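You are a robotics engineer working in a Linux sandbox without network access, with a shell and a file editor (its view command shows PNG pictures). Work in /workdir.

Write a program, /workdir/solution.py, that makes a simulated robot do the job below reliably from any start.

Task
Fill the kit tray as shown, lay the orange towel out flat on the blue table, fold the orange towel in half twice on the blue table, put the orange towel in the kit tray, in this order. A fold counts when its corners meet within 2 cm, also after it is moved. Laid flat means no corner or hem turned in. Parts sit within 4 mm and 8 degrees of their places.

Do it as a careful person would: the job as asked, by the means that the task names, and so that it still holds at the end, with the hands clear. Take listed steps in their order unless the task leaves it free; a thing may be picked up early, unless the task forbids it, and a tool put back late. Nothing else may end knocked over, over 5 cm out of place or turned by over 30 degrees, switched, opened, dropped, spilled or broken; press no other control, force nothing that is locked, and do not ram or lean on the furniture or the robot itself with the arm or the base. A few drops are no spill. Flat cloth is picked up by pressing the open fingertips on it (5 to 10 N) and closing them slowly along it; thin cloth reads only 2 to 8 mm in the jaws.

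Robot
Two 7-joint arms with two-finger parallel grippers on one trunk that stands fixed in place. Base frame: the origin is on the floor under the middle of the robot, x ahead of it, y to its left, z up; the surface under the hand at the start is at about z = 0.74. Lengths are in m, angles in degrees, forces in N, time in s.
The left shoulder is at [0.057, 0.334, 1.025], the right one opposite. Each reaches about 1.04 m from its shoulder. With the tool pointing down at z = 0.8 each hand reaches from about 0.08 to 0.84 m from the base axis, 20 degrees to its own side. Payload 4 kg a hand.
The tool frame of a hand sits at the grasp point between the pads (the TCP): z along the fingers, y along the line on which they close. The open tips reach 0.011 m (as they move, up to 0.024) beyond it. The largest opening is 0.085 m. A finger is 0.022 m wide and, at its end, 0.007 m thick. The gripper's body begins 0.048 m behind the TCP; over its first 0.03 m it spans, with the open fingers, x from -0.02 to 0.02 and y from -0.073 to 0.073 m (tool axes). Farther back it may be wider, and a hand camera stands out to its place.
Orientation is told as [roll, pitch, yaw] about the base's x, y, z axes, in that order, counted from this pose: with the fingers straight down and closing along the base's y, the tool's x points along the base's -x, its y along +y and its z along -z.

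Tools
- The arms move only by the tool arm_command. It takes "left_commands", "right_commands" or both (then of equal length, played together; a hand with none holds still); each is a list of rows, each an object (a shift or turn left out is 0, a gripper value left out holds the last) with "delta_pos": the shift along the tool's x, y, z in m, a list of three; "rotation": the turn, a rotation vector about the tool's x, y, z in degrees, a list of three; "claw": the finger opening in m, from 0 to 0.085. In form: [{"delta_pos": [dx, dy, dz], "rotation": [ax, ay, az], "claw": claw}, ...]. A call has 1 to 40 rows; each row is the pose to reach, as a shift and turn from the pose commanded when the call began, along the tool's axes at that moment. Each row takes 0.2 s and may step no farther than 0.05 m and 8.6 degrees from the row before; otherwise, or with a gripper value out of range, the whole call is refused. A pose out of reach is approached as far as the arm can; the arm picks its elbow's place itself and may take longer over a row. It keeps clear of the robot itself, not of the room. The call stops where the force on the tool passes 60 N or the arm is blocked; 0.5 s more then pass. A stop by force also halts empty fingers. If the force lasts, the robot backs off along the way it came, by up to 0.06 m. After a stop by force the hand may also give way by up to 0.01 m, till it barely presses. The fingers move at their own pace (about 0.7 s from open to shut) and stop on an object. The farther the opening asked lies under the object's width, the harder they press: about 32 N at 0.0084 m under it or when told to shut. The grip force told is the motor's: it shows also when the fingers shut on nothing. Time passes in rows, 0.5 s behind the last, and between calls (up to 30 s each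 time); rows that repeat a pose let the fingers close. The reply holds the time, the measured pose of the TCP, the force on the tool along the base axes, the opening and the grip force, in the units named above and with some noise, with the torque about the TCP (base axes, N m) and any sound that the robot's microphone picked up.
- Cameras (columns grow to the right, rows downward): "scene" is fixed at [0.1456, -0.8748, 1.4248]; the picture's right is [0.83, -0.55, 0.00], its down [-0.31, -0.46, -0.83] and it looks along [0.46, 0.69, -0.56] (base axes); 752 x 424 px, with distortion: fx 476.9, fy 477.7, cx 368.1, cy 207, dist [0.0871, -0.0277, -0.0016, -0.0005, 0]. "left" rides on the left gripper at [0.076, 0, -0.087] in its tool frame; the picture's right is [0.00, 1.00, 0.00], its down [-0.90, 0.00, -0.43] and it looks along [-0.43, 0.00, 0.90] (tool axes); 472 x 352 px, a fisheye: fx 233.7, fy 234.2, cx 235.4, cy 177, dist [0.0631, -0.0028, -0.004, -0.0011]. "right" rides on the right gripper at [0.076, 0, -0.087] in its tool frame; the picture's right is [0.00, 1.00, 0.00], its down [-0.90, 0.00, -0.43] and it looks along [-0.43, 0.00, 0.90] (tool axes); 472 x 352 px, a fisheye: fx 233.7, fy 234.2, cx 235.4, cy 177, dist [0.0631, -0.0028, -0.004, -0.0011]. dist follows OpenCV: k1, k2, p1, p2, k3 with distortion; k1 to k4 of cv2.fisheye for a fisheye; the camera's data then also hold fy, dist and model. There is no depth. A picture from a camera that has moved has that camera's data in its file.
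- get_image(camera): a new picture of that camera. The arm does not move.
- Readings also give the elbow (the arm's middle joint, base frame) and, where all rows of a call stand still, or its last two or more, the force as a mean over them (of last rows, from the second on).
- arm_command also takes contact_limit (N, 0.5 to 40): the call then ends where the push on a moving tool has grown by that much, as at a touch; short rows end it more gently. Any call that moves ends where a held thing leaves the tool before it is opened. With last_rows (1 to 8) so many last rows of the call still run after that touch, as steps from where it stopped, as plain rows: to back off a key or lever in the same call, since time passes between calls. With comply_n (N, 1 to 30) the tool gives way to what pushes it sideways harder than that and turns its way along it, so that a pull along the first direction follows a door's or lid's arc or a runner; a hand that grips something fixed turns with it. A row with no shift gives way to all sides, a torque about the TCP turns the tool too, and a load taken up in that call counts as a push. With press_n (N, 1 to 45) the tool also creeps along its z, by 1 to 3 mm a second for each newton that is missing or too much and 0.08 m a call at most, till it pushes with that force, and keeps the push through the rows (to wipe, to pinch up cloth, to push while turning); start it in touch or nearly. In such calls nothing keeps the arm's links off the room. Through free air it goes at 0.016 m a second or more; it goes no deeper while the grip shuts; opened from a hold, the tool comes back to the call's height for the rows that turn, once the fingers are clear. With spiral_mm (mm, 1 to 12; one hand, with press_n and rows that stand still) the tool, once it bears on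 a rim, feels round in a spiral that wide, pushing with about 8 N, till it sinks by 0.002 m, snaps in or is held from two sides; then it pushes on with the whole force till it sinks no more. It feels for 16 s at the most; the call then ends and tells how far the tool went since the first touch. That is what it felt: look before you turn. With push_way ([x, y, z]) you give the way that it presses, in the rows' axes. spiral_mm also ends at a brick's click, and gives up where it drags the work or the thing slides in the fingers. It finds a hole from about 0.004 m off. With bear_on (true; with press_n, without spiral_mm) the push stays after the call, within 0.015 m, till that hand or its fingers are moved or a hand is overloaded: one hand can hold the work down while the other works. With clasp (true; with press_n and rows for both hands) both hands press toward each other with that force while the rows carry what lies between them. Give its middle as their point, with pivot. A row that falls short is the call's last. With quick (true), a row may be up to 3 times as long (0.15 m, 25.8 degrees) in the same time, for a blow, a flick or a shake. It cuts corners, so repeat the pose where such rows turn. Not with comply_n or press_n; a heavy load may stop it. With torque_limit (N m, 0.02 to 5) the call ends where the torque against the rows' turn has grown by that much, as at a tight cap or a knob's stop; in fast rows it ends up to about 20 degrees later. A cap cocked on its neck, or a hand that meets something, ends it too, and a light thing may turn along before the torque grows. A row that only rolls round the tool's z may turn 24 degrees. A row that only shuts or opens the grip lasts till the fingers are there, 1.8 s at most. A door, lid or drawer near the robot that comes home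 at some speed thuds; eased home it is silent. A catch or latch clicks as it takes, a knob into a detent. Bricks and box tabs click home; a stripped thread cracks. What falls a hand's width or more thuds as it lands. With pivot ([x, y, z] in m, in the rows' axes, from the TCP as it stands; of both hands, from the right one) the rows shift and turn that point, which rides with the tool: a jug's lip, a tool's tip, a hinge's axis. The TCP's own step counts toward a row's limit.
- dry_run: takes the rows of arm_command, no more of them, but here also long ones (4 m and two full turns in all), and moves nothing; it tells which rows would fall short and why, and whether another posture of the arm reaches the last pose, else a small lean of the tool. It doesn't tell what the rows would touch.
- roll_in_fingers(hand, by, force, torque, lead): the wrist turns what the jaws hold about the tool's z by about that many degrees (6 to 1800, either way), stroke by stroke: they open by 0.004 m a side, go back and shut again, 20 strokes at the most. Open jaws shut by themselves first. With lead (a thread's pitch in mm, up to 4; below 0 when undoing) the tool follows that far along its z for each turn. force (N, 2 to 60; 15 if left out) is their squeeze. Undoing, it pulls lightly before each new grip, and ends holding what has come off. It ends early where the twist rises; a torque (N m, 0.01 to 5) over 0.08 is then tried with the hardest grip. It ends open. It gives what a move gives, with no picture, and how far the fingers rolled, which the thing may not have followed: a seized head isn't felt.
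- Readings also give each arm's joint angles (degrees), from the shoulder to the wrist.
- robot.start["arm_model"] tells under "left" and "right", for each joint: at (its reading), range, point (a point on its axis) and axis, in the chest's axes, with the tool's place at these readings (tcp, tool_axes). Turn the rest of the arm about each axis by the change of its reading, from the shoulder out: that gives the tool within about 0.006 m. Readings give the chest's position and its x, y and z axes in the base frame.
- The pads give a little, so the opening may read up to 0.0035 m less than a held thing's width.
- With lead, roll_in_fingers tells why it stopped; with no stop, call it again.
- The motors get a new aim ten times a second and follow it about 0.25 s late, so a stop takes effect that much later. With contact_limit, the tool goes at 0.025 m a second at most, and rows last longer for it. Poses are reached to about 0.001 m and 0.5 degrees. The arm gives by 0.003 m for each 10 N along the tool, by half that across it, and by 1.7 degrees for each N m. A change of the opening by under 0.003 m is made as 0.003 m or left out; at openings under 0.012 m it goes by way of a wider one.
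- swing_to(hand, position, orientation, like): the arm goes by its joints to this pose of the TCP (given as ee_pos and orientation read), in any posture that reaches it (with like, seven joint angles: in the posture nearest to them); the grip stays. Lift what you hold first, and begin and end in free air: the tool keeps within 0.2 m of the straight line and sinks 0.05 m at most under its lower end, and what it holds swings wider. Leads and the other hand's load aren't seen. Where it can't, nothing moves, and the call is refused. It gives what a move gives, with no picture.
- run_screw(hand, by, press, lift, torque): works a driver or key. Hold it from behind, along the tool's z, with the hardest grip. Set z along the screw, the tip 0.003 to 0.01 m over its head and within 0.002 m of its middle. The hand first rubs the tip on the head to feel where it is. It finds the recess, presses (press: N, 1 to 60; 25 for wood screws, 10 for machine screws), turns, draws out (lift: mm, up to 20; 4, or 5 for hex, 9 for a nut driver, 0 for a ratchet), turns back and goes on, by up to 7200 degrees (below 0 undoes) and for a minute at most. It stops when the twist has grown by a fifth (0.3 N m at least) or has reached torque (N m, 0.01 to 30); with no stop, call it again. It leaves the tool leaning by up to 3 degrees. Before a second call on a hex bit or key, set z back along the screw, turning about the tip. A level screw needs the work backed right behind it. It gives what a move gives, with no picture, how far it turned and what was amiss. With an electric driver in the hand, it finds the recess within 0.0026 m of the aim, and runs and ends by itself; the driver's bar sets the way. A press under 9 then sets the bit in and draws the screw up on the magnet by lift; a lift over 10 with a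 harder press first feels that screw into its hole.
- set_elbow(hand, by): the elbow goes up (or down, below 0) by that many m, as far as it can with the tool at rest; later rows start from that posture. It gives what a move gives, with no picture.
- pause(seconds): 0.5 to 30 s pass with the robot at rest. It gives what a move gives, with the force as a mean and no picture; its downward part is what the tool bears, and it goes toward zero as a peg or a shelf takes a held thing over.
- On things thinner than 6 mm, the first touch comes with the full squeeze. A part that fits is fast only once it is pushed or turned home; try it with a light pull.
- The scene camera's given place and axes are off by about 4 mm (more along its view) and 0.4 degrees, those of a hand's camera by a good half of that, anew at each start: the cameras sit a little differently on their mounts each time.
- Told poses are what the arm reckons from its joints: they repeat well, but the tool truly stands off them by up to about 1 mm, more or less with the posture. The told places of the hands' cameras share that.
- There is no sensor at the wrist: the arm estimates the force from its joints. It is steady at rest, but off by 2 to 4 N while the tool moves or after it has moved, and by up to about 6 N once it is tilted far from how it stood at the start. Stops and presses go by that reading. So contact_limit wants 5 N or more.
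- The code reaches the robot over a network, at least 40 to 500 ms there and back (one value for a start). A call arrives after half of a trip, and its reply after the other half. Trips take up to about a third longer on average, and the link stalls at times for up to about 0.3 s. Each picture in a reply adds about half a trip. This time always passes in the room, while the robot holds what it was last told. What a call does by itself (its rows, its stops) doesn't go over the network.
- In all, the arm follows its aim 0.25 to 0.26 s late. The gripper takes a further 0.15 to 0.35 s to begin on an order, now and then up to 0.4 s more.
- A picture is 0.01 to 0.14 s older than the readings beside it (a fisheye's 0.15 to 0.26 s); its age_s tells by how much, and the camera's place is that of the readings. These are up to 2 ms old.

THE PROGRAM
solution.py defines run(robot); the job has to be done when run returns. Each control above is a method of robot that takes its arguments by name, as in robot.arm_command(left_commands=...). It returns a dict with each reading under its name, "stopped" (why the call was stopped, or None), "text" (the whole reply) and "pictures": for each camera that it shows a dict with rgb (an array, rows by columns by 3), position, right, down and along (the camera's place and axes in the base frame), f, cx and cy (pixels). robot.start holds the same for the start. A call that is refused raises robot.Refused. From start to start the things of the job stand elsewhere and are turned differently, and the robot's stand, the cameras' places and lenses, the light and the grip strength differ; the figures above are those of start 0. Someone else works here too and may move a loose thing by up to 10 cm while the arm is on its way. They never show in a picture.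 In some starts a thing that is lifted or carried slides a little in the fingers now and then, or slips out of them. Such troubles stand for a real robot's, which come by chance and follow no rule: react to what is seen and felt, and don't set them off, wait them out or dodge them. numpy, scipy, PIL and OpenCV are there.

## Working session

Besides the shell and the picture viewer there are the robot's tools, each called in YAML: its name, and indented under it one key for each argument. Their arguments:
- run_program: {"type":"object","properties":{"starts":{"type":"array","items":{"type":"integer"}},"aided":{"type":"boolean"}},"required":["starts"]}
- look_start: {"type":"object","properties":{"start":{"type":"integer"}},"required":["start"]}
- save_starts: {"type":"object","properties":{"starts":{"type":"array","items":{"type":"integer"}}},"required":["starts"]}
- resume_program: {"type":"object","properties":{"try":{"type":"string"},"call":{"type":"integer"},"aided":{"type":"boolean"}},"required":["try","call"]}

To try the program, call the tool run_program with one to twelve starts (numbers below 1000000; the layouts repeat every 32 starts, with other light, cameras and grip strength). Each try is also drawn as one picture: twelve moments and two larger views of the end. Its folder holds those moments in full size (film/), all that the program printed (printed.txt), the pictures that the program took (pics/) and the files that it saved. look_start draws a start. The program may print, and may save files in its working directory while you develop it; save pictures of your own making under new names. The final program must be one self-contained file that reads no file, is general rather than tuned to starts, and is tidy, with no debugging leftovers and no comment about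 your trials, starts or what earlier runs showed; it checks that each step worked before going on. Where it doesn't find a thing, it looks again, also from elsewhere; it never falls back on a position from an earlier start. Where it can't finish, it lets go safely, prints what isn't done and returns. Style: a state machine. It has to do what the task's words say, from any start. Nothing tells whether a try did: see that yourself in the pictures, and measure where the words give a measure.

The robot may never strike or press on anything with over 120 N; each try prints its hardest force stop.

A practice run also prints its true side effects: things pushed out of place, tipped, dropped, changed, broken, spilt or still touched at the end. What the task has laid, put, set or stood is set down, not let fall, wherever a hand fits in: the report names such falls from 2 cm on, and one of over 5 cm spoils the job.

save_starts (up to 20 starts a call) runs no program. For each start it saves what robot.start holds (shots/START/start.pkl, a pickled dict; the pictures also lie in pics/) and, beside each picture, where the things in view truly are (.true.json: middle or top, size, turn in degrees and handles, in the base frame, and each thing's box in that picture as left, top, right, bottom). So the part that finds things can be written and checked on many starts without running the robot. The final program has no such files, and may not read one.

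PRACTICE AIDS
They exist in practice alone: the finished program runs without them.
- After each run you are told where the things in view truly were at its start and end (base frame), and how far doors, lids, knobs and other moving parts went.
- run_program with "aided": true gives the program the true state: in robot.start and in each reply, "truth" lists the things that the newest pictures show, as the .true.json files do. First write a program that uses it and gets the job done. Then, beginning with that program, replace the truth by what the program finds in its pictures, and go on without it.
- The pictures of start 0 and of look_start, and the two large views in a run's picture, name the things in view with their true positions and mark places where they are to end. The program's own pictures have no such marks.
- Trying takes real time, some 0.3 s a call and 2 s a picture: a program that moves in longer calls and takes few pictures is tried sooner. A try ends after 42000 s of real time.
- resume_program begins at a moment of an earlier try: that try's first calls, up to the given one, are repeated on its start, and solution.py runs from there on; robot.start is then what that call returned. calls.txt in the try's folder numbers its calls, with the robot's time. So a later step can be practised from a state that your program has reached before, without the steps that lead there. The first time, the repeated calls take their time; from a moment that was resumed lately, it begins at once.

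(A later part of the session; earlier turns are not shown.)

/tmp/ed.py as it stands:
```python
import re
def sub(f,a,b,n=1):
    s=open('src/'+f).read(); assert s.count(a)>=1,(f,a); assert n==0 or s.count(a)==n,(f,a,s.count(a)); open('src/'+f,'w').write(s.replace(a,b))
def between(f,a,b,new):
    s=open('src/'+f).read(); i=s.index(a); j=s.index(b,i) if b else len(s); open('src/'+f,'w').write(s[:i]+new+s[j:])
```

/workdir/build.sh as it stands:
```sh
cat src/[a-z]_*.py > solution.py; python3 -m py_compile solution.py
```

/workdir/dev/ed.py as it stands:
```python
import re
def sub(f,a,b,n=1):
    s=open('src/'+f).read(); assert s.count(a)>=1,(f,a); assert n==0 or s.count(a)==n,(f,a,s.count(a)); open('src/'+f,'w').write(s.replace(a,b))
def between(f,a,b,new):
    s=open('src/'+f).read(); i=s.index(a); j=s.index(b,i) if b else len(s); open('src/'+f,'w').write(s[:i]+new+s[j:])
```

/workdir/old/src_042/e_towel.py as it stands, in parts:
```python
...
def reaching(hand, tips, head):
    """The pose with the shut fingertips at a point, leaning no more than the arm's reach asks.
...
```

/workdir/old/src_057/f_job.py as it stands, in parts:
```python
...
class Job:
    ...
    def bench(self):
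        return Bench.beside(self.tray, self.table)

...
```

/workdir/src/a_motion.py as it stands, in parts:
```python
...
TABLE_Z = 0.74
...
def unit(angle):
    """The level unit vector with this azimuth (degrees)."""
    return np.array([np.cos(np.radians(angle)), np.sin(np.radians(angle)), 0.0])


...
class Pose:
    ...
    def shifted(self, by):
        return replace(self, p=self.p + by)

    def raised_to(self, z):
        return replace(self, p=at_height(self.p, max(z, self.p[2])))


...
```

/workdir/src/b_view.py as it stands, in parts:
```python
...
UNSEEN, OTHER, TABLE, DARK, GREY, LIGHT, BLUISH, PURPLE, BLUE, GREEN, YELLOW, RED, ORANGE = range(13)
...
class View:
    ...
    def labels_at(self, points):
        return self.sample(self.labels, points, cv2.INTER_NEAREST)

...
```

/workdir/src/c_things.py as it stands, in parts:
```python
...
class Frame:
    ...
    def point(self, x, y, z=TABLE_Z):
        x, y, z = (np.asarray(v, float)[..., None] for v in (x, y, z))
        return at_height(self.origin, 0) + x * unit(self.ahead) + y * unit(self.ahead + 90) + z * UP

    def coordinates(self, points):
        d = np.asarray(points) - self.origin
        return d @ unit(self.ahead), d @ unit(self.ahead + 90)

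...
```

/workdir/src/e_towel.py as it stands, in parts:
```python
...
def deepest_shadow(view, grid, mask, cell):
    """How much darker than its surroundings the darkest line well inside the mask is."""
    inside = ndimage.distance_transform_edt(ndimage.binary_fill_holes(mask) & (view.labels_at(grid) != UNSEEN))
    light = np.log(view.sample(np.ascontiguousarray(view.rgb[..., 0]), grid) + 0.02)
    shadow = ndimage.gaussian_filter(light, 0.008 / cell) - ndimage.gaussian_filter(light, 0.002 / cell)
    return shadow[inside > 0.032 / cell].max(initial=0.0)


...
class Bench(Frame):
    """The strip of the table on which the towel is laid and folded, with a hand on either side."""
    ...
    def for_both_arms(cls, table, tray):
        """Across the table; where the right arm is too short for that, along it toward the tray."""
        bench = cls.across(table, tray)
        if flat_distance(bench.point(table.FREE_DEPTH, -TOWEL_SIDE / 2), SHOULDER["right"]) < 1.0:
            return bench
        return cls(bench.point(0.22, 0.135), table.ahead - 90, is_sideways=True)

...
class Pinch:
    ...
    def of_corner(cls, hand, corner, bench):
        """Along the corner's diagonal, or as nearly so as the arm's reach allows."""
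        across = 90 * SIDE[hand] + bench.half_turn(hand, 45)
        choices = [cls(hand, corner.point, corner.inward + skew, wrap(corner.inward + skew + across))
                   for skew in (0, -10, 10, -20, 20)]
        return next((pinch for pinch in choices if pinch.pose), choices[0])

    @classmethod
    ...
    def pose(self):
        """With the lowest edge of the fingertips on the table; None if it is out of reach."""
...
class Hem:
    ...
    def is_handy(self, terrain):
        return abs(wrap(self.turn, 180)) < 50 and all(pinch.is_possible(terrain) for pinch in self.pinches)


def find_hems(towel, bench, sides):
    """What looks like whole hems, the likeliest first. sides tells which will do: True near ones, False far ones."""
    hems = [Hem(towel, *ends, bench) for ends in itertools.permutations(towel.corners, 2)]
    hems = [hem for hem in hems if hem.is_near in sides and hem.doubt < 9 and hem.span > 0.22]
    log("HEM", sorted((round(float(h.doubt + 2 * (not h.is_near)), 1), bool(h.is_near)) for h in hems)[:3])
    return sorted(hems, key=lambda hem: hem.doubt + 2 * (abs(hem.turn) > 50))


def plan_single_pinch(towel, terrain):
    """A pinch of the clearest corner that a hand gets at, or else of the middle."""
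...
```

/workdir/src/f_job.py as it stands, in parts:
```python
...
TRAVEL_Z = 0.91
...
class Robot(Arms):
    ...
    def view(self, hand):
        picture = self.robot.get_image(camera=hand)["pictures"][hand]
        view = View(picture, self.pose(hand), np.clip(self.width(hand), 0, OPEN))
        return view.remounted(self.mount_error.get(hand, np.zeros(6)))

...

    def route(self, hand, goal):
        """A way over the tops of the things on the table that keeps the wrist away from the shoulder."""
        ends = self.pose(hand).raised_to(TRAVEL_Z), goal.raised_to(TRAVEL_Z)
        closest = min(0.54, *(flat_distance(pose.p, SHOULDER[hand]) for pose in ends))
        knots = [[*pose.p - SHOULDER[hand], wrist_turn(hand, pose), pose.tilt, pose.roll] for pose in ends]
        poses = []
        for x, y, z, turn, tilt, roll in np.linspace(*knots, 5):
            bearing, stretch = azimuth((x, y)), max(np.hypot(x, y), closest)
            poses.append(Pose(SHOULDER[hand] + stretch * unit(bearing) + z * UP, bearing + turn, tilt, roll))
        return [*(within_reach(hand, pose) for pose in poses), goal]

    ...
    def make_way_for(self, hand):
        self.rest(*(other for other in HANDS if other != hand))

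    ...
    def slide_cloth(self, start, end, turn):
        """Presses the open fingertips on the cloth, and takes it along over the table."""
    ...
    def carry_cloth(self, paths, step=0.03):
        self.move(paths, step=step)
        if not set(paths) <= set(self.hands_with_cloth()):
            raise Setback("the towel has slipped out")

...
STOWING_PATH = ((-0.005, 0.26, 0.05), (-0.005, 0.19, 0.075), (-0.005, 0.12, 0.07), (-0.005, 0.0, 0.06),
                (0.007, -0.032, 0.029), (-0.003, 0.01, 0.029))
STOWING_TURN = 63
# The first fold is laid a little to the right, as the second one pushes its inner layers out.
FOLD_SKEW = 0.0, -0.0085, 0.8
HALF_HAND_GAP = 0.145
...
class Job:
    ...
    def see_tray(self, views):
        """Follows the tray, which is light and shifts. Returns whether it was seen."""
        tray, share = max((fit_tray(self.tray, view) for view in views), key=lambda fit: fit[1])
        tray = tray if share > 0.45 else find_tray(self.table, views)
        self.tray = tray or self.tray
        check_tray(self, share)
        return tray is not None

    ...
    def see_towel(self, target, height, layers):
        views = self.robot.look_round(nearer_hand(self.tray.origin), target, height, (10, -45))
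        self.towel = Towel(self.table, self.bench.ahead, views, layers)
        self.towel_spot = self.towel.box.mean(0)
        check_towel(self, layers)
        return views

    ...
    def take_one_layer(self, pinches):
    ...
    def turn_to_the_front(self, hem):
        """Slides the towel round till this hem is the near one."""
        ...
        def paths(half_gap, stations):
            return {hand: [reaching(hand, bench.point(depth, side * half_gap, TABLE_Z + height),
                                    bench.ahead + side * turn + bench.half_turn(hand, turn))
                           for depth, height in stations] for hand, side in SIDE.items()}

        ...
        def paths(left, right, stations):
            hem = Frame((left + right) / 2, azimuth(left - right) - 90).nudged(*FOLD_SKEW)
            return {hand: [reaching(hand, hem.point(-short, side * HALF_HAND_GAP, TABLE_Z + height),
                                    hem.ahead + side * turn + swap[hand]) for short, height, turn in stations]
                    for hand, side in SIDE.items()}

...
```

```bash
cd /workdir && sed -n 330,660p src/f_job.py; cat src/z_debug.py src/z_trial.py
```

```text
        robot.travel({hand: start.shifted(0.04 * UP)}, claw=0.03)
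        robot.move({hand: [start]}, step=0.005, contact_limit=10)
        robot.stay([hand], [0.012, 0.002, None])
        self.tray = goal
        robot.follow({hand: [end]}, step=0.005, contact_limit=15)
        robot.stay([hand], [0.03, None])
        robot.rise(hand)

    def draw_tray_nearer(self):
        self.tray_home = self.tray_home or self.tray
        nearer = unit(azimuth(SHOULDER[nearer_hand(self.tray.origin)] - self.tray.bed_middle))
        self.slide_tray(replace(self.tray, origin=self.tray.origin + 0.08 * nearer))
        self.look_at_tray()
        return self.choose_move

    def put_tray_back(self):
        self.checkpoint = self.put_tray_back
        self.look_at_tray()
        if np.linalg.norm(self.tray.bed_corners() - self.tray_home.bed_corners(), axis=1).max() < 0.02:
            return self.inspect_towel
        self.tries += 1
        self.slide_tray(self.tray_home)
        return self.put_tray_back

    def nudge_part(self):
        robot, kind = self.robot, self.wanted
        nudge = plan_nudge(self.loose[kind], self.terrain(without=kind))
        if not nudge:
            raise Setback(f"no hand gets at the {kind.name}")
        hand, start = nudge.grasp.hand, nudge.grasp.pose
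        robot.make_way_for(hand)
        robot.travel({hand: start.shifted(0.012 * UP)}, claw=NUDGE_OPENING)
        robot.lower_until_touch(hand, 0.03)
        stroke = [robot.pose(hand).shifted(nudge.place.p - start.p)] * 3
        robot.follow({hand: stroke}, step=0.002, press_n=6, push_way=(-UP @ start.axes).tolist())
        return self.choose_move

    def pick_part(self):
        robot, grasp = self.robot, self.transfer.grasp
        hand, kind = grasp.hand, self.wanted
        robot.make_way_for(hand)
        lift = UP * (grasp.part.points[:, 2].max() + 0.04 - grasp.pose.p[2])
        robot.travel({hand: grasp.pose.shifted(lift)}, claw=grasp.span + 0.03)
        robot.stay([hand], [None])
        match = Match(kind, robot.view(hand), self.tray)
        part = refine(grasp.part, [match], step=0.002)
        check_part(self, part, "again q%.2f" % match.quality(part))
        if match.quality(part) < 0.1 or flat_distance(part.middle, grasp.part.middle) > 0.012:
            raise Setback(f"the {kind.name} has moved")
        turn = Rotation.from_matrix(part.axes @ grasp.part.axes.T)
        pose = Pose(part.middle + turn.apply(grasp.pose.p - grasp.part.middle),
                    grasp.pose.head + turn.as_rotvec(degrees=True)[2], grasp.pose.tilt)
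        robot.move({hand: [pose.shifted(lift - 0.008 * UP)] * 2}, claw=grasp.opening)
        robot.move({hand: [pose]}, step=0.01, contact_limit=12)
        pose = robot.pose(hand)
        centring = pose.axes[:, 1] * ((pose.p - part.middle) @ pose.axes[:, 1])
        self.held = Grasp(hand, pose, part.moved(*centring))
        robot.stay([hand], [grasp.span + 0.004, grasp.span - 0.010, None])
        if not grasp.is_held_at(robot.width(hand)):
            raise Setback(f"the fingers did not close on the {kind.name}")
        return self.carry_part

    def check_hold(self):
        if not self.held.is_held_at(self.robot.width(self.held.hand)):
            raise Setback(f"the {self.wanted.name} has slipped out")

    def carry_part(self):
        robot, grasp, place = self.robot, self.held, self.transfer.place
        path = carry_path(grasp, grasp.pose, place, self.terrain(without=self.wanted))
        log("CARRY", len(path), np.round([p.p[2] - grasp.pose.p[2] for p in path[::3]], 3))
        robot.move({grasp.hand: path}, step=0.025)
        self.check_hold()
        return self.insert_part if self.transfer.into_pocket else self.set_part_down

    def let_part_go(self):
        """Opens the fingers as far as the neighbours allow, and draws them up."""
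        self.check_hold()
        robot, grasp, terrain = self.robot, self.held, self.terrain(without=self.wanted)
        pose = robot.pose(grasp.hand)
        roomy = (play for play in (0.02, 0.012, 0.007)
                 if terrain.overlap(pose.p + hand_points(grasp.span + play) @ pose.axes.T, 0.002) < 0.003)
        robot.stay([grasp.hand], [grasp.span + next(roomy, POCKET_PLAY), None])
        self.loose[self.wanted], self.held = grasp.carried_to(pose), None
        robot.move({grasp.hand: [robot.pose(grasp.hand).raised_to(TRAVEL_Z)]}, step=0.025)

    def set_part_down(self):
        hand = self.held.hand
        self.robot.move({hand: [self.transfer.place.shifted(0.013 * UP)]}, step=0.015)
        self.robot.lower_until_touch(hand, 0.025)
        self.let_part_go()
        return self.choose_move

    def insert_part(self):
        """Lowers the part into its pocket, feeling round for it if it lands on the rim."""
        robot, grasp, kind = self.robot, self.held, self.wanted
        hand, before = grasp.hand, self.tray
        depth = Tray.INSERT_Z - Tray.SEAT_Z
        robot.stay([hand], [None])
        self.see_tray([robot.view(hand)])
        check_part(self, grasp.carried_to(robot.pose(hand)), "held")
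        if flat_distance(before.pocket(kind), self.tray.pocket(kind)) > 0.015:
            raise Setback("the tray has moved")
        planned = self.transfer.place
        place = grasp.setting_on(self.tray.pocket(kind), planned.head + self.tray.ahead - before.ahead, planned.tilt)

        def left_to_go():
            log("DEPTH %.1f" % (1e3 * (robot.pose(hand).p[2] - place.p[2])))
            return robot.pose(hand).p[2] - place.p[2]

        above = place.shifted((depth + 0.015) * UP)
        robot.move({hand: [above.raised_to(robot.pose(hand).p[2]), above]}, step=0.015)
        robot.follow({hand: [above.shifted(-0.003 * UP), place.shifted(-0.006 * UP)]}, step=0.003, contact_limit=7)
        self.check_hold()
        if abs(left_to_go() - depth) < 0.007:
            robot.stay([hand], [None, None], press_n=10, spiral_mm=6, push_way=(-UP @ place.axes).tolist())
        if left_to_go() > depth - 0.007:
            raise Setback(f"the {kind.name} does not go into its pocket")
        self.let_part_go()
        return self.choose_move

    # ------------------------------------------------------------ the towel

    def see_towel(self, target, height, layers):
        views = self.robot.look_round(nearer_hand(self.tray.origin), target, height, (10, -45))
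        self.towel = Towel(self.table, self.bench.ahead, views, layers)
        self.towel_spot = self.towel.box.mean(0)
        check_towel(self, layers)
        return views

    def inspect_towel(self):
        self.checkpoint, self.bench = self.inspect_towel, Bench.for_both_arms(self.table, self.tray)
        self.see_tray(self.see_towel(self.bench.point(0.19, self.variation / 2), 0.45, layers=1))
        return self.fold_once if self.towel.is_flat else self.pick_towel_up

    def take_one_layer(self, pinches):
        robot = self.robot
        self.tries += 1
        self.checkpoint = self.inspect_towel
        robot.pinch(pinches, press=7 if pinches[0].slope else 5)
        again = [pinch.on_top() for pinch in pinches if pinch.slope and robot.width(pinch.hand) > DOUBLED_CLOTH]
        if again and all(pinch.pose for pinch in again):
            robot.release_cloth({pinch.hand: pinch.inward + 180 for pinch in again}, 0.0)
            robot.pinch(again, press=5)
        robot.carry_cloth({pinch.hand: [robot.pose(pinch.hand).shifted(0.08 * UP)] for pinch in pinches})

    def turn_to_the_front(self, hem):
        """Slides the towel round till this hem is the near one."""
        bench, middle = self.bench, self.towel.outline.mean(0)
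        turn = wrap(hem.turn + wrap(hem.last.inward - 45 - bench.ahead - hem.turn) / 2)
        own = Frame(middle, bench.ahead + turn)
        depth, across = own.coordinates(self.towel.outline)[0].max(), own.coordinates(hem.last.point)[1]
        self.tries, self.area_before = self.tries + 1, 0.0
        self.robot.slide_cloth(middle, bench.point(0.4 - depth, -0.17 - across), -turn)

    def pick_towel_up(self):
        """Takes the towel by the ends of a hem; where that has not helped, by the opposite hem, then by one corner."""
        gain = (self.towel.area - self.area_before) / (TOWEL_SIDE ** 2 - self.area_before)
        self.area_before = max(self.area_before, min(self.towel.area, 0.97 * TOWEL_SIDE ** 2))
        self.stalls = 0 if gain > 0.2 else self.stalls + 1
        sides = {0: (True, False), 1: (not self.by_near_hem,)}.get(self.stalls, ())
        terrain = self.terrain()
        for hem in find_hems(self.towel, self.bench, sides):
            if hem.is_handy(terrain):
                self.by_near_hem = hem.is_near or self.bench.is_sideways
                self.take_one_layer(hem.pinches)
                return self.spread_towel
            if self.bench.is_sideways:
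                self.turn_to_the_front(hem)
                return self.inspect_towel
        pinch = plan_single_pinch(self.towel, terrain)
        self.robot.make_way_for(pinch.hand)
        self.take_one_layer([pinch])
        return self.trail_towel

    def undo_first_fold(self):
        far_right, far_left = self.towel.outermost[2:]
        self.by_near_hem, self.area_before = False, 0.0
        self.take_one_layer([Pinch.of_corner(hand, corner, self.bench).on_top()
                             for hand, corner in zip(HANDS, (far_left, far_right))])
        return self.spread_towel

    def shake_out(self):
        self.take_one_layer([Pinch.of_middle(nearer_hand(self.tray.origin), self.towel)])
        return self.trail_towel

    def spread_towel(self):
        """Lets the towel hang, draws its hem taut, and lays it down with that hem last."""
        robot, bench = self.robot, self.bench
        stations, turn = (LAYING_BACK, 45) if self.by_near_hem else (LAYING_FORTH, -45)

        def paths(half_gap, stations):
            return {hand: [reaching(hand, bench.point(depth, side * half_gap, TABLE_Z + height),
                                    bench.ahead + side * turn + bench.half_turn(hand, turn))
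                           for depth, height in stations] for hand, side in SIDE.items()}

        robot.carry_cloth(paths(0.125, stations[:2]))
        robot.follow({hand: [robot.pose(hand).shifted(0.022 * side * unit(bench.ahead + 90))]
                      for hand, side in SIDE.items()}, step=0.002, contact_limit=5)
        half_gap = flat_distance(*(robot.pose(hand).tips() for hand in HANDS)) / 2
        log("GAP %.3f" % half_gap, robot.width("left"), robot.width("right"))
        robot.carry_cloth(paths(half_gap, stations[2:]))
        robot.release_cloth({hand: bench.ahead + side * (turn + 90) for hand, side in SIDE.items()}, 0.04, 0.005)
        return self.inspect_towel

    def trail_towel(self):
        """Lets the towel hang from one hand and draws it out along the table, which brings a hem to light."""
        robot = self.robot
        self.checkpoint, self.area_before = self.inspect_towel, 0.0
        hand, *others = robot.hands_with_cloth()
        if others:
            robot.stay(others, [0.05])
        here, lane = robot.pose(hand), self.bench.lane(hand)
        robot.carry_cloth({hand: [reaching(hand, here.tips() + 0.05 * UP, here.head)]})
        robot.make_way_for(hand)
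        robot.carry_cloth({hand: [reaching(hand, lane.point(along, 0.0, TABLE_Z + height), self.table.ahead)
                                  for along, height in TRAILING_PATH]})
        robot.release_cloth({hand: lane.ahead + 180}, 0.04)
        return self.inspect_towel

    def glance(self, hand, layers, find, expected):
        """Where a corner or an edge of the towel lies by now, as a hand sees it in mid-fold."""
        self.robot.stay([hand], [None])
        seen = find(Towel(self.table, self.bench.ahead, [self.robot.view(hand)], layers), expected)
        check_glance(self, hand, layers, seen, expected)
        return seen if flat_distance(seen, expected) < 0.1 / layers else expected

    def fold_once(self):
        """Lifts the near corners, which draws the far hem into easy reach, and lays them on its corners."""
        robot, bench = self.robot, self.bench
        near_left, near_right, far_right, far_left = self.towel.outermost
        swap = {hand: bench.half_turn(hand, -90) for hand in HANDS}
        robot.pinch([Pinch(hand, corner.point, corner.inward, wrap(corner.inward - 90 * SIDE[hand] + swap[hand]))
                     for hand, corner in zip(HANDS, (near_left, near_right))], press=7)

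        def paths(left, right, stations):
            hem = Frame((left + right) / 2, azimuth(left - right) - 90).nudged(*FOLD_SKEW)
            return {hand: [reaching(hand, hem.point(-short, side * HALF_HAND_GAP, TABLE_Z + height),
                                    hem.ahead + side * turn + swap[hand]) for short, height, turn in stations]
                    for hand, side in SIDE.items()}

        drawn = 0.08 if bench.is_sideways else 0.155
        ends = [corner.point - drawn * unit(bench.ahead) for corner in (far_left, far_right)]
        robot.carry_cloth(paths(*ends, [(0.335 - drawn, 0.06, -135), *FIRST_FOLD[:-2]]))
        ends = [self.glance(hand, 1, Towel.corner_near, end) for hand, end in zip(HANDS, ends)]
        robot.carry_cloth(paths(*ends, FIRST_FOLD[-2:]), step=0.02)
        outward = {hand: robot.pose(hand).head + 90 * side + swap[hand] for hand, side in SIDE.items()}
        robot.release_cloth(outward, 0.05, 0.007)
        self.towel_spot = np.mean(ends, axis=0) - TOWEL_SIDE / 4 * unit(bench.ahead)
        return self.check_first_fold

    def check_first_fold(self):
        self.checkpoint = self.check_first_fold
        self.see_towel(self.towel_spot, 0.33, layers=2)
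        if self.towel.is_folded_once:
            return self.fold_again
        return self.shake_out if self.bench.is_sideways else self.undo_first_fold

    def fold_again(self):
        """Takes both layers at the left edge and lays them on the right one."""
        robot, hand = self.robot, "left"
        crease = [corner.point for corner in self.towel.outermost[:2]]
        rightward = azimuth(crease[1] - crease[0])
        start, end = (self.towel.edge_near(point + by * unit(rightward + 90)) for point, by in zip(crease, FROM_CREASE))
        pinch = Pinch(hand, start, rightward, rightward + 90, opening=0.056, gap=0.008, slope=9)
        robot.make_way_for(hand)
        robot.pinch([pinch], press=10, least_width=DOUBLED_CLOTH)

        def path(edge, stations):
            return {hand: [reaching(hand, edge - short * unit(rightward) + height * UP, pinch.head)
                           for short, height in stations]}

        robot.carry_cloth(path(end, SECOND_FOLD[:-2]), step=0.02)
        shift = (self.glance(hand, 3, Towel.edge_near, end) - end) @ unit(rightward)
        robot.carry_cloth(path(end + shift * unit(rightward), SECOND_FOLD[-2:]), step=0.02)
        robot.release_cloth({hand: rightward}, 0.045, 0.003)
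        self.towel_spot = self.towel_spot + TOWEL_SIDE / 4 * unit(rightward)
        return self.check_second_fold

    def check_second_fold(self):
        self.checkpoint = self.check_second_fold
        self.see_towel(self.towel_spot, 0.28, layers=4)
        if not self.towel.is_folded_twice:
            return self.shake_out
        return self.turn_folded_towel if self.bench.is_sideways else self.stow_towel

    def turn_folded_towel(self):
        """Slides the towel round, so that its open side faces the tray."""
        start, self.towel_spot = self.towel_spot, self.bench.point(0.27, -0.06)
        self.bench = Bench.across(self.table, self.tray)
        self.robot.slide_cloth(start, self.towel_spot, 90)
        return self.check_second_fold

    def stow_towel(self):
        """Takes the towel by its four corners and draws it over the rim into the tray."""
        self.look_at_tray()
        robot, hand = self.robot, nearer_hand(self.tray.origin)
        box, bed = self.towel.box, Frame(self.tray.bed_middle, self.tray.ahead)
        packet = Frame(box.mean(0), azimuth(box[0] - box[1]) - 90)
        pinch = Pinch(hand, self.towel.outermost[2].point, packet.ahead + 135, packet.ahead + 45,
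                      opening=0.082, gap=0.004, slope=8)
        robot.pinch([pinch], press=12, least_width=0.008)
        tips, head = robot.pose(hand).tips(), bed.ahead + STOWING_TURN
        x, y = packet.coordinates(tips)
        path = [reaching(hand, bed.point(x + out, y + left, TABLE_Z + height), head)
                for out, left, height in STOWING_PATH]
        robot.carry_cloth({hand: [reaching(hand, tips + 0.02 * UP, pinch.head), *path]}, step=0.018)
        robot.work_one_finger({hand: head + 90}, 0.012, pinch.opening)
        robot.rise(hand)
        return self.check_stowed

    def check_stowed(self):
        self.checkpoint = self.check_stowed
        self.see_tray(self.see_towel(self.tray.bed_middle, 0.28, layers=5))
        is_stowed = self.towel.is_folded_twice and self.tray.bed_holds(self.towel.outline)
        return self.finish if is_stowed else self.shake_out


def run(robot):
    try: Trial(Spy(robot)).run()
    except Exception: log(__import__('traceback').format_exc())


# ---- development only
import builtins, pickle, time as _time
_LOG = open('log.txt', 'w')
def log(*a): builtins.print(*a, file=_LOG, flush=True)
np.set_printoptions(precision=4, suppress=True, linewidth=200)
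class Spy:
    def __init__(s, robot):
        s.r = robot; s.start = robot.start; s.Refused = robot.Refused; s.n = 0; s.truth = {}; s.truths = {}; s.note(robot.start)
    def note(s, r):
        for t in r.get('truth') or []:
            s.truth[t['name'] + ('_top' if 'top' in t else '')] = t
        if r.get('pictures'):
            pass
    def __getattr__(s, name):
        def call(**kw):
            try: r = getattr(s.r, name)(**kw)
            except s.r.Refused as e:
                log('   REFUSED', name, e); raise
            s.n += 1; s.note(r)
            if name == 'get_image': log('   #%d pic %s' % (s.n, kw['camera']))
            elif 'time' in r:
                hs = [h for h in HANDS if h + '_commands' in kw or kw.get('hand') == h]
                ex = [l for l in r['text'].split('\n') if not l.startswith(('left_', 'right_', 'chest', 'time', 'truth', 'left joints', 'right joints'))]
                o = {k: v for k, v in kw.items() if not k.endswith('_commands') and k not in ('hand', 'position', 'orientation', 'like', 'push_way')}
                for h in hs:
                    log('   #%d %.1f' % (s.n, r['time']), h[0], r[h + '_ee_pos'], r[h + '_orientation'], 'F', r[h + '_contact_force'], 'w', r[h + '_width'], r[h + '_grasp_force'], 'q', [round(q) for q in r[h + '_joint angles']], o or '', ex or '')
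            return r
        return call
Pose.__repr__ = lambda s: '<%.3f %.3f %.3f h%.0f t%.0f r%.0f>' % (*s.p, s.head, s.tilt, s.roll)
def check_tray(job, share):
    t = job.robot.robot.truth.get('kit tray_top')
    if t: log('TRAY share %.2f' % share, ((job.tray.origin - t['top'] - .157 * unit(t['yaw'] + 90))[:2] * 1e3).round(1), '%.1f' % (job.tray.ahead - t['yaw'] - 90))
def check_part(job, part, tag):
    t = job.robot.robot.truth.get(part.kind.name)
    if t: log('PART', part.kind.name[:5], tag, ((part.middle - t['centre']) * 1e3).round(1), 'lean %.0f/%.0f' % (part.lean, t['tilt']), '' if part.kind.is_round else 'yaw %.0f' % wrap(azimuth(part.axes[:, 0]) - t['yaw'], 180))
    else: log('PART', part.kind.name[:5], tag, part.middle, 'lean %.0f' % part.lean)
def check_held(job):
    if job.robot.robot.truth:
        job.robot.view(job.held.hand); check_part(job, job.held.carried_to(job.robot.pose(job.held.hand)), 'held')
_SHOTS = {}
_view = Robot.view
def _spy_view(s, hand, *a, **k):
    v = _view(s, hand, *a, **k); p = v.pose
    _SHOTS[s.robot.n] = dict(hand=hand, pose=(p.p, p.head, p.tilt, p.roll), width=v.width, mount=s.mount_error.get(hand, np.zeros(6)), truth=dict(s.robot.truth))
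    pickle.dump(_SHOTS, open('views.pkl', 'wb'))
    return v
Robot.view = _spy_view
def check_towel(job, layers):
    t = job.robot.robot.truth.get('orange towel'); tw = job.towel
    log('TABLE', *job.table.origin[:2], job.table.ahead, job.table.coordinates(job.bench.point(.2, 0))[1])
    head = 'TOWEL%d area %.2f size %.0f %.0f' % (layers, tw.area / .35**2, *np.multiply(tw.size, 1e3)) + ('' if tw.is_smooth or layers == 1 else ' ROUGH')
    if not t: return log(head)
    c = np.array(t['own_corners']); side = np.linalg.norm(c - np.roll(c, -1, 0), axis=1)
    if layers == 1:
        job.order = [np.linalg.norm(c - p, axis=1).argmin() for p in tw.box]
        return log(head, 'open %.2f top %.0f' % (t['lies_open'], 1e3 * (t['top_z'] - .74)), 'sides', np.int32(side * 1e3))
    c = c[job.order][::-1]; f = azimuth(tw.box[0] - tw.box[1]) - 90 + 0 * (layers == 5)
    off = lambda i, j: '(%.0f %.0f)' % tuple(1e3 * np.array(Frame(c[j], f).coordinates(c[i])))
    if layers == 2: log(head, 'L', off(3, 0), 'R', off(2, 1), 'top %.0f' % (1e3 * (t['top_z'] - .74)))
    else: log(head, off(3, 0), off(2, 0), off(1, 0), 'MAX %.0f' % (1e3 * max(flat_distance(a, b) for a in c for b in c)), 'z', np.int32(1e3 * (c[[0, 3, 2, 1], 2] - .74)))
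def check_glance(job, hand, layers, seen, expected):
    t = job.robot.robot.truth.get('orange towel'); f = lambda v: '(%.0f %.0f)' % tuple(v[:2] * 1e3)
    extra = ''
    if t and layers == 1: extra = 'true' + f(np.array(t['own_corners'])[job.order][3 - HANDS.index(hand)] - seen)
    log('GLANCE', hand[0], f(seen - expected), extra)
Job.snap = lambda *a: None
LAYOUTS=np.array([[0.661, 0.061], [0.589, 0.009], [0.495, 0.636], [0.59, 0.073], [0.73, 0.123], [0.692, 0.166], [0.682, -0.016], [0.667, 0.198], [0.647, 0.055], [0.628, 0.052], [0.673, 0.144], [0.679, 0.124], [0.767, 0.047], [0.747, 0.222], [0.634, 0.036], [0.671, 0.072], [0.719, 0.194], [0.706, -0.001], [0.607, -0.036], [0.625, 0.18], [0.712, 0.057], [0.649, 0.238], [0.661, 0.164], [0.616, 0.044], [0.668, 0.114], [0.609, 0.004], [0.739, 0.081], [0.683, 0.106], [0.633, 0.089], [0.612, 0.015], [0.66, 0.089], [0.643, -0.006]])
class Trial(Job):
    looks = 0
    def __init__(s, robot):
        s.layout = np.linalg.norm(LAYOUTS - robot.truth['orange towel']['centre'][:2], axis=1).argmin(); s.v = s.layout % len(VARIANTS)
        log('SETBACK V%d' % s.v); globals().update(VARIANTS[s.v]); Job.__init__(s, robot)
    def inspect_towel(s):
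        s.looks += 1
        return Job.inspect_towel(s) if s.looks < 12 else None
VARIANTS = [{}]
```

```bash
cd /workdir && sed -n 1,175p src/c_things.py; cat dev/dg.py; cat dev/tv.py
```

```text
# ---------------------------------------------------------------- table and tray

@dataclass(frozen=True)
class Frame:
    """A level frame: its origin, and the azimuth of its x axis."""
    origin: np.ndarray
    ahead: float

    def point(self, x, y, z=TABLE_Z):
        x, y, z = (np.asarray(v, float)[..., None] for v in (x, y, z))
        return at_height(self.origin, 0) + x * unit(self.ahead) + y * unit(self.ahead + 90) + z * UP

    def coordinates(self, points):
        d = np.asarray(points) - self.origin
        return d @ unit(self.ahead), d @ unit(self.ahead + 90)

    def nudged(self, x, y, turn):
        return replace(self, origin=self.point(x, y), ahead=self.ahead + turn)


@dataclass(frozen=True)
class Table(Frame):
    """The origin is the point of the near edge that lies closest to the robot."""
    right_end: float
    left_end: float

    FREE_DEPTH = 0.39  # the card and the carton stand behind this

    def carries(self, points, margin=0.0):
        x, y = self.coordinates(points)
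        return (x > margin) & (x < 0.55) & (y > self.right_end + margin) & (y < self.left_end - margin)


def find_table(views):
    grid = Frame(np.zeros(3), 0).point(*np.mgrid[0:1.3:0.004, -1.2:1.2:0.004])
    blue = np.any([view.labels_at(grid) == TABLE for view in views], axis=0)
    points = grid[largest_blob(ndimage.binary_opening(blue, iterations=3))]
    if len(points) < 6000:
        raise Setback("the blue table is not in sight")
    outline = points[cv2.convexHull(np.float32(points[:, :2]), returnPoints=False).ravel()]
    sides = [(a, b) for a, b in itertools.combinations(outline, 2) if flat_distance(a, b) > 0.3]

    def support(side):
        normal = unit(wrap(azimuth(side[1] - side[0]) + 90, 180))
        depth = (points - side[0]) @ normal
        return np.count_nonzero(abs(depth) < 0.008) if depth.min() > -0.008 and side[0] @ normal > 0.1 else 0

    a, b = max(sides, key=support)
    ahead = wrap(azimuth(b - a) + 90, 180)
    along = outline @ unit(ahead + 90)
    return Table(unit(ahead) * (a @ unit(ahead)), ahead, along.min(), along.max())


class Tray(Frame):
    """The origin is the middle of the row of pockets."""
    FLOOR_Z, SEAT_Z, INSERT_Z, RIM_Z = 0.744, 0.748, 0.770, 0.772
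    HALF_WIDTH, NEAR_END, FAR_END, WALL = 0.126, -0.282, 0.038, 0.005
    INSERT_HALF_DEPTH = 0.034

    def pocket(self, kind):
        return self.point(0, kind.pocket_y, self.SEAT_Z)

    @property
    def bed_middle(self):
        """The bed is the dark compartment that takes the towel."""
        return self.point((self.NEAR_END - self.INSERT_HALF_DEPTH) / 2, 0)

    def bed_corners(self):
        return self.point([self.NEAR_END, -self.INSERT_HALF_DEPTH] * 2,
                          [self.HALF_WIDTH] * 2 + [-self.HALF_WIDTH] * 2, self.RIM_Z)

    def bed_holds(self, points):
        x, y = self.coordinates(points)
        return x.min() > self.NEAR_END and x.max() < -self.INSERT_HALF_DEPTH and abs(y).max() < self.HALF_WIDTH

    def surface_z(self, points):
        """The height of the tray, or of the table beside it, under these points."""
        x, y = self.coordinates(points)
        inside = np.minimum(np.minimum(x - self.NEAR_END, self.FAR_END - x), self.HALF_WIDTH - abs(y))
        return np.select([inside < 0, inside < self.WALL, x > -self.INSERT_HALF_DEPTH],
                         [TABLE_Z, self.RIM_Z, self.INSERT_Z], self.FLOOR_Z)


@lru_cache
def insert_edges():
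    """Points on the edges of the light insert, and the directions toward their light side."""
    def rectangle(y, half_x, half_y, light):
        for sign in (1, -1):
            for s in np.arange(0.003 - half_y, half_y - 0.002, 0.003):
                yield sign * half_x, y + s, sign * light, 0
            for s in np.arange(0.003 - half_x, half_x - 0.002, 0.003):
                yield s, y + sign * half_y, 0, sign * light

    rows = list(rectangle(0, Tray.INSERT_HALF_DEPTH, Tray.HALF_WIDTH - 0.0035, -1))
    for kind in KIT:
        if kind.is_round:
            radius = kind.width / 2 + 0.001
            rows += [(radius * np.cos(a), kind.pocket_y + radius * np.sin(a), np.cos(a), np.sin(a))
                     for a in np.arange(0, 2 * np.pi, 0.003 / radius)]
        else:
            rows += rectangle(kind.pocket_y, kind.length / 2 + 0.001, kind.width / 2 + 0.001, 1)
    return np.array(rows).T


def fit_tray(guess, view):
    """Lays the insert's edges over the picture. Returns the tray and the share of edges that show."""
    x, y, toward_x, toward_y = insert_edges()
    brightness = np.ascontiguousarray(view.rgb[..., 0])

    def contrast(tray, spread):
        offsets = spread * np.array([[1], [0.5], [-0.5], [-1]])
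        points = tray.point(x + offsets * toward_x, y + offsets * toward_y, Tray.INSERT_Z)
        rise = [0.5, 0.5, -0.5, -0.5] @ view.sample(brightness, points)
        return np.tanh(3 * rise) * (view.labels_at(points) != UNSEEN).all(0)

    tray = guess
    for spread in (0.006, 0.002):
        best, _ = climb(lambda d: contrast(tray.nudged(*d), spread).sum(), [0, 0, 0],
                        [spread / 2, spread / 2, 300 * spread], 4)
        tray = tray.nudged(*best)
    return tray, np.mean(contrast(tray, 0.003) > 0.25)


def calibrate(tray, views):
    """How the camera sits off on its mount (a shift and a turn, in tool axes), from
    pictures of the insert taken with the hand turned different ways."""
    x, y, toward_x, toward_y = insert_edges()
    offsets = np.linspace(-0.003, 0.003, 13)[:, None]
    sightings = []
    for view in views:
        seen, _ = fit_tray(tray, view)
        points = seen.point(x + offsets * toward_x, y + offsets * toward_y, Tray.INSERT_Z)
        rise = np.diff(view.sample(np.ascontiguousarray(view.rgb[..., 0]), points), axis=0)
        weight = np.maximum(rise, 0) ** 2 + 1e-9
        edge = (weight * (offsets[1:] + offsets[:-1]) / 2).sum(0) / weight.sum(0)
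        clear = (rise.sum(0) > 0.12) & (view.labels_at(points) != UNSEEN).all(0)
        if clear.mean() < 0.5:
            raise Setback("the tray's pockets do not show clearly")
        pixels = view.project(seen.point(x + edge * toward_x, y + edge * toward_y, Tray.INSERT_Z))
        sightings.append((view, pixels, clear))

    scale = np.array([0.002] * 3 + [0.2] * 3 + [0.02, 0.02, 5])

    def misfit(unknowns):
        mount_error, nudge = np.split(unknowns * scale, [6])
        misses = [3 * unknowns]
        for view, pixels, clear in sightings:
            a, b = tray.nudged(*nudge).coordinates(view.remounted(mount_error).on_plane(pixels, Tray.INSERT_Z))
            misses.append(1000 * ((a - x) * toward_x + (b - y) * toward_y)[clear])
        return np.concatenate(misses)

    fit = least_squares(misfit, np.zeros(9))
    if fit.fun.std() > 0.9 or abs(fit.x[:6]).max() > 4:
        raise Setback("the pictures of the tray do not agree")
    return (fit.x * scale)[:6]


def find_tray(table, views):
    """Searches the table for the insert's pattern of light and dark."""
    cell = 0.003
    x, y = np.mgrid[0.1:0.55:cell, table.right_end - 0.05:table.left_end:cell]
    grid = table.point(x, y, Tray.INSERT_Z)
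    edge_x, edge_y, toward_x, toward_y = insert_edges()
    found = []
    for view in views:
        picture = view.sample(np.minimum(view.rgb[..., 0], view.rgb[..., 2]), grid)
        matches = []
        for turn in range(-24, 25, 3):
            stencil = np.zeros((71, 101), np.float32)
            for sign in (1, -1):
                spots = Frame(np.zeros(3), turn).point(edge_x + 0.004 * sign * toward_x,
                                                       edge_y + 0.004 * sign * toward_y)
                np.add.at(stencil, tuple(np.round(spots[:, :2] / cell + [35, 50]).astype(int).T), sign)
            match = cv2.filter2D(picture, -1, stencil)
# dg.py pattern -> compact digest of the towel stages
import sys,glob,re
for d in sorted(glob.glob('runs/'+sys.argv[1])):
    out='\n'+d[5:]; n=0
    for l in open(d+'/log.txt'):
        l=l.strip(); w=l.split()
        if l.startswith('TOWEL1'): out+='\n %d: %s'%(n,w[2])+(' t'+w[9] if len(w)>9 else ''); n+=1; a=float(w[2])
        elif l.startswith('FLAT?') and a>.8: out+=' '+re.sub(r'\s+',' ',l[6:].split(']')[0])+']'
        elif l.startswith('GRIP'): out+=' g'+'/'.join('%.0f'%(1e4*x) for x in eval(l[5:]))
        elif l.startswith('HEM'): out+=' '+','.join('%.1f%s'%(x,'FN'[y]) for x,y in eval(l[4:]))
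        elif l.startswith('GAP'): out+=' >%.0f/%.0f'%(1e4*float(w[2]),1e4*float(w[3]))
        elif l.startswith('SETBACK'): out+=' !'+l[8:60]
        elif re.match('STATE (trail|undo|nudge|shake|draw|put_tray)',l): out+=' '+w[1][:6]
        elif re.match('TOWEL[245]',l): out+=('\n   ' if l[5]!='4' else ' | ')+'T'+l[5]+' '+re.sub(r' z \[.*| top.*','',' '.join(w[4:]))
        elif re.match('SEEN|DONE|NOT|Traceback',l): out+=' '+l[:60]
    print(out,end='')
print()
# tv.py pattern[:i,j..] ... -> top views of the towel at each TOWEL line
exec(open('dev/off.py').read())
ims=[]; cell=float(os.environ.get('CELL',.002))
for arg in sys.argv[1:]:
    pat,_,idx=arg.partition(':')
    for d in sorted(glob.glob('runs/'+pat)):
        L=list(tagged(os.path.basename(d),'^TOWEL'))
        for i in (map(int,idx.split(',')) if idx else range(len(L))):
            if i>=len(L): continue
            run,n,l=L[i]; ns=sorted(_shots(run)); v,T=shot(run,n); v0,_=shot(run,ns[ns.index(n)-1])
            m=re.search(r'TABLE (\S+) (\S+) (\S+) (\S+)',open(d+'/log.txt').read())
            if m: tb=Frame(np.array([float(m[1]),float(m[2]),0]),float(m[3])); lane=float(m[4])
            else: c=np.array(T['blue table_top']['top']); tb=Frame(np.array([c[0]-.364,0,0]),0); lane=max(0,c[1]+.105)
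            x,y=np.mgrid[.46:-.04:-cell,lane+.3:lane-.3:-cell]; g=tb.point(x,y,.743)
            im=np.where((v.labels_at(g)==UNSEEN)[...,None],v0.sample(bgr(v0),g),v.sample(bgr(v),g))
            for j,c in enumerate(T['orange towel']['own_corners'] if T else []):
                a,b=tb.coordinates(c); cv2.circle(im,(int((lane+.3-b)/cell),int((.46-a)/cell)),3,(0,255,0),-1)
            cv2.putText(im,'%s:%d'%(run,i),(2,12),0,.45,(0,0,0)); ims.append(im)
tile(ims,min(len(ims),int(os.environ.get('COLS',5))))
```

```bash
cd /workdir && cp -r src old/src_061 && python3 - <<'E'
exec(open('dev/ed.py').read())
sub('c_things.py','''        x, y = self.coordinates(points)
        return x.min() > self.NEAR_END and x.max() < -self.INSERT_HALF_DEPTH and abs(y).max() < self.HALF_WIDTH
''','''        x, y = self.coordinates(points)
        return np.max([self.NEAR_END - x, x + self.INSERT_HALF_DEPTH, abs(y) - self.HALF_WIDTH]) < self.WALL
''')
sub('e_towel.py','''    inside = ndimage.distance_transform_edt(ndimage.binary_fill_holes(mask) & (view.labels_at(grid) != UNSEEN))
''','''    seen = ndimage.binary_fill_holes(mask) & (view.labels_at(grid) != UNSEEN)
    inside = ndimage.distance_transform_edt(ndimage.binary_erosion(seen))
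''')
sub('e_towel.py','inside > 0.032 / cell','inside > 0.031 / cell')
sub('e_towel.py','bench.point(0.22, 0.135)','bench.point(0.23, 0.135)')
sub('e_towel.py','''        return next((pinch for pinch in choices if pinch.pose), choices[0])
''','''        return min(choices, key=lambda pinch: max(abs(pinch.pose.tilt), 30) if pinch.pose else 90)
''')
sub('f_job.py','''    def route(self, hand, goal):
        """A way over the tops of the things on the table that keeps the wrist away from the shoulder."""
        ends = self.pose(hand).raised_to(TRAVEL_Z), goal.raised_to(TRAVEL_Z)
''','''    def route(self, hand, goal, lowest=TRAVEL_Z):
        """A way over the tops of the things on the table that keeps the wrist away from the shoulder."""
        ends = self.pose(hand).raised_to(lowest), goal.raised_to(lowest)
''')
sub('f_job.py','''        robot.carry_cloth(paths(0.125, stations[:2]))
''','''        robot.carry_cloth({hand: robot.route(hand, first, TABLE_Z)[1:-1] + [second]
                           for hand, (first, second) in paths(0.125, stations[:2]).items()})
''')
sub('f_job.py','''    def inspect_towel(self):
        self.checkpoint, self.bench = self.inspect_towel, Bench.for_both_arms(self.table, self.tray)
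        self.see_tray(self.see_towel(self.bench.point(0.19, self.variation / 2), 0.45, layers=1))
''','''    def look_over_bench(self):
        self.see_tray(self.see_towel(self.bench.point(0.19, self.variation / 2), 0.45, layers=1))

    def inspect_towel(self):
        self.checkpoint, self.bench = self.inspect_towel, Bench.for_both_arms(self.table, self.tray)
        self.look_over_bench()
''')
sub('f_job.py','''        self.tries, self.area_before = self.tries + 1, 0.0
        self.robot.slide_cloth(middle, bench.point(0.4 - depth, -0.17 - across), -turn)
''','''        self.robot.slide_cloth(middle, bench.point(0.4 - depth, -0.17 - across), -turn / HEAP_FOLLOWS)
        self.look_over_bench()

    def choose_hem(self, sides):
        """The likeliest hem that both hands get at. On a sideways bench the towel may have to be turned for that."""
        for may_turn in (self.bench.is_sideways, self.bench.is_sideways, False):
            terrain, hems = self.terrain(), find_hems(self.towel, self.bench, sides)
            handy = next((hem for hem in hems if hem.is_handy(terrain)), None)
            if not (hems and may_turn) or (handy and handy.doubt < hems[0].doubt + 2):
                return handy
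            self.turn_to_the_front(hems[0])
            sides = (True,)
''')
between('f_job.py','''        terrain = self.terrain()
        for hem in find_hems''','''        self.robot.make_way_for(pinch.hand)
        self.take_one_layer([pinch])''','''        if hem := self.choose_hem(sides):
            self.by_near_hem = hem.is_near or self.bench.is_sideways
            self.take_one_layer(hem.pinches)
            return self.spread_towel
        pinch = plan_single_pinch(self.towel, self.terrain())
''')
sub('f_job.py','''STOWING_TURN = 63
''','''STOWING_TURN = 63
HEAP_FOLLOWS = 0.87  # the share of the hand's turn that a crumpled towel makes under the fingertips
''')
sub('f_job.py','''        path = [reaching(hand, bed.point(x + out, y + left, TABLE_Z + height), head)
                for out, left, height in STOWING_PATH]
''','''        room = pinch.opening / 2 * unit(head - 90)  # the hand goes this much farther as it opens
        path = [reaching(hand, bed.point(x + out, y + left, TABLE_Z + height) + room, head).shifted(-room)
                for out, left, height in STOWING_PATH]
''')
E
sh build.sh
```

```text
(no output)
```

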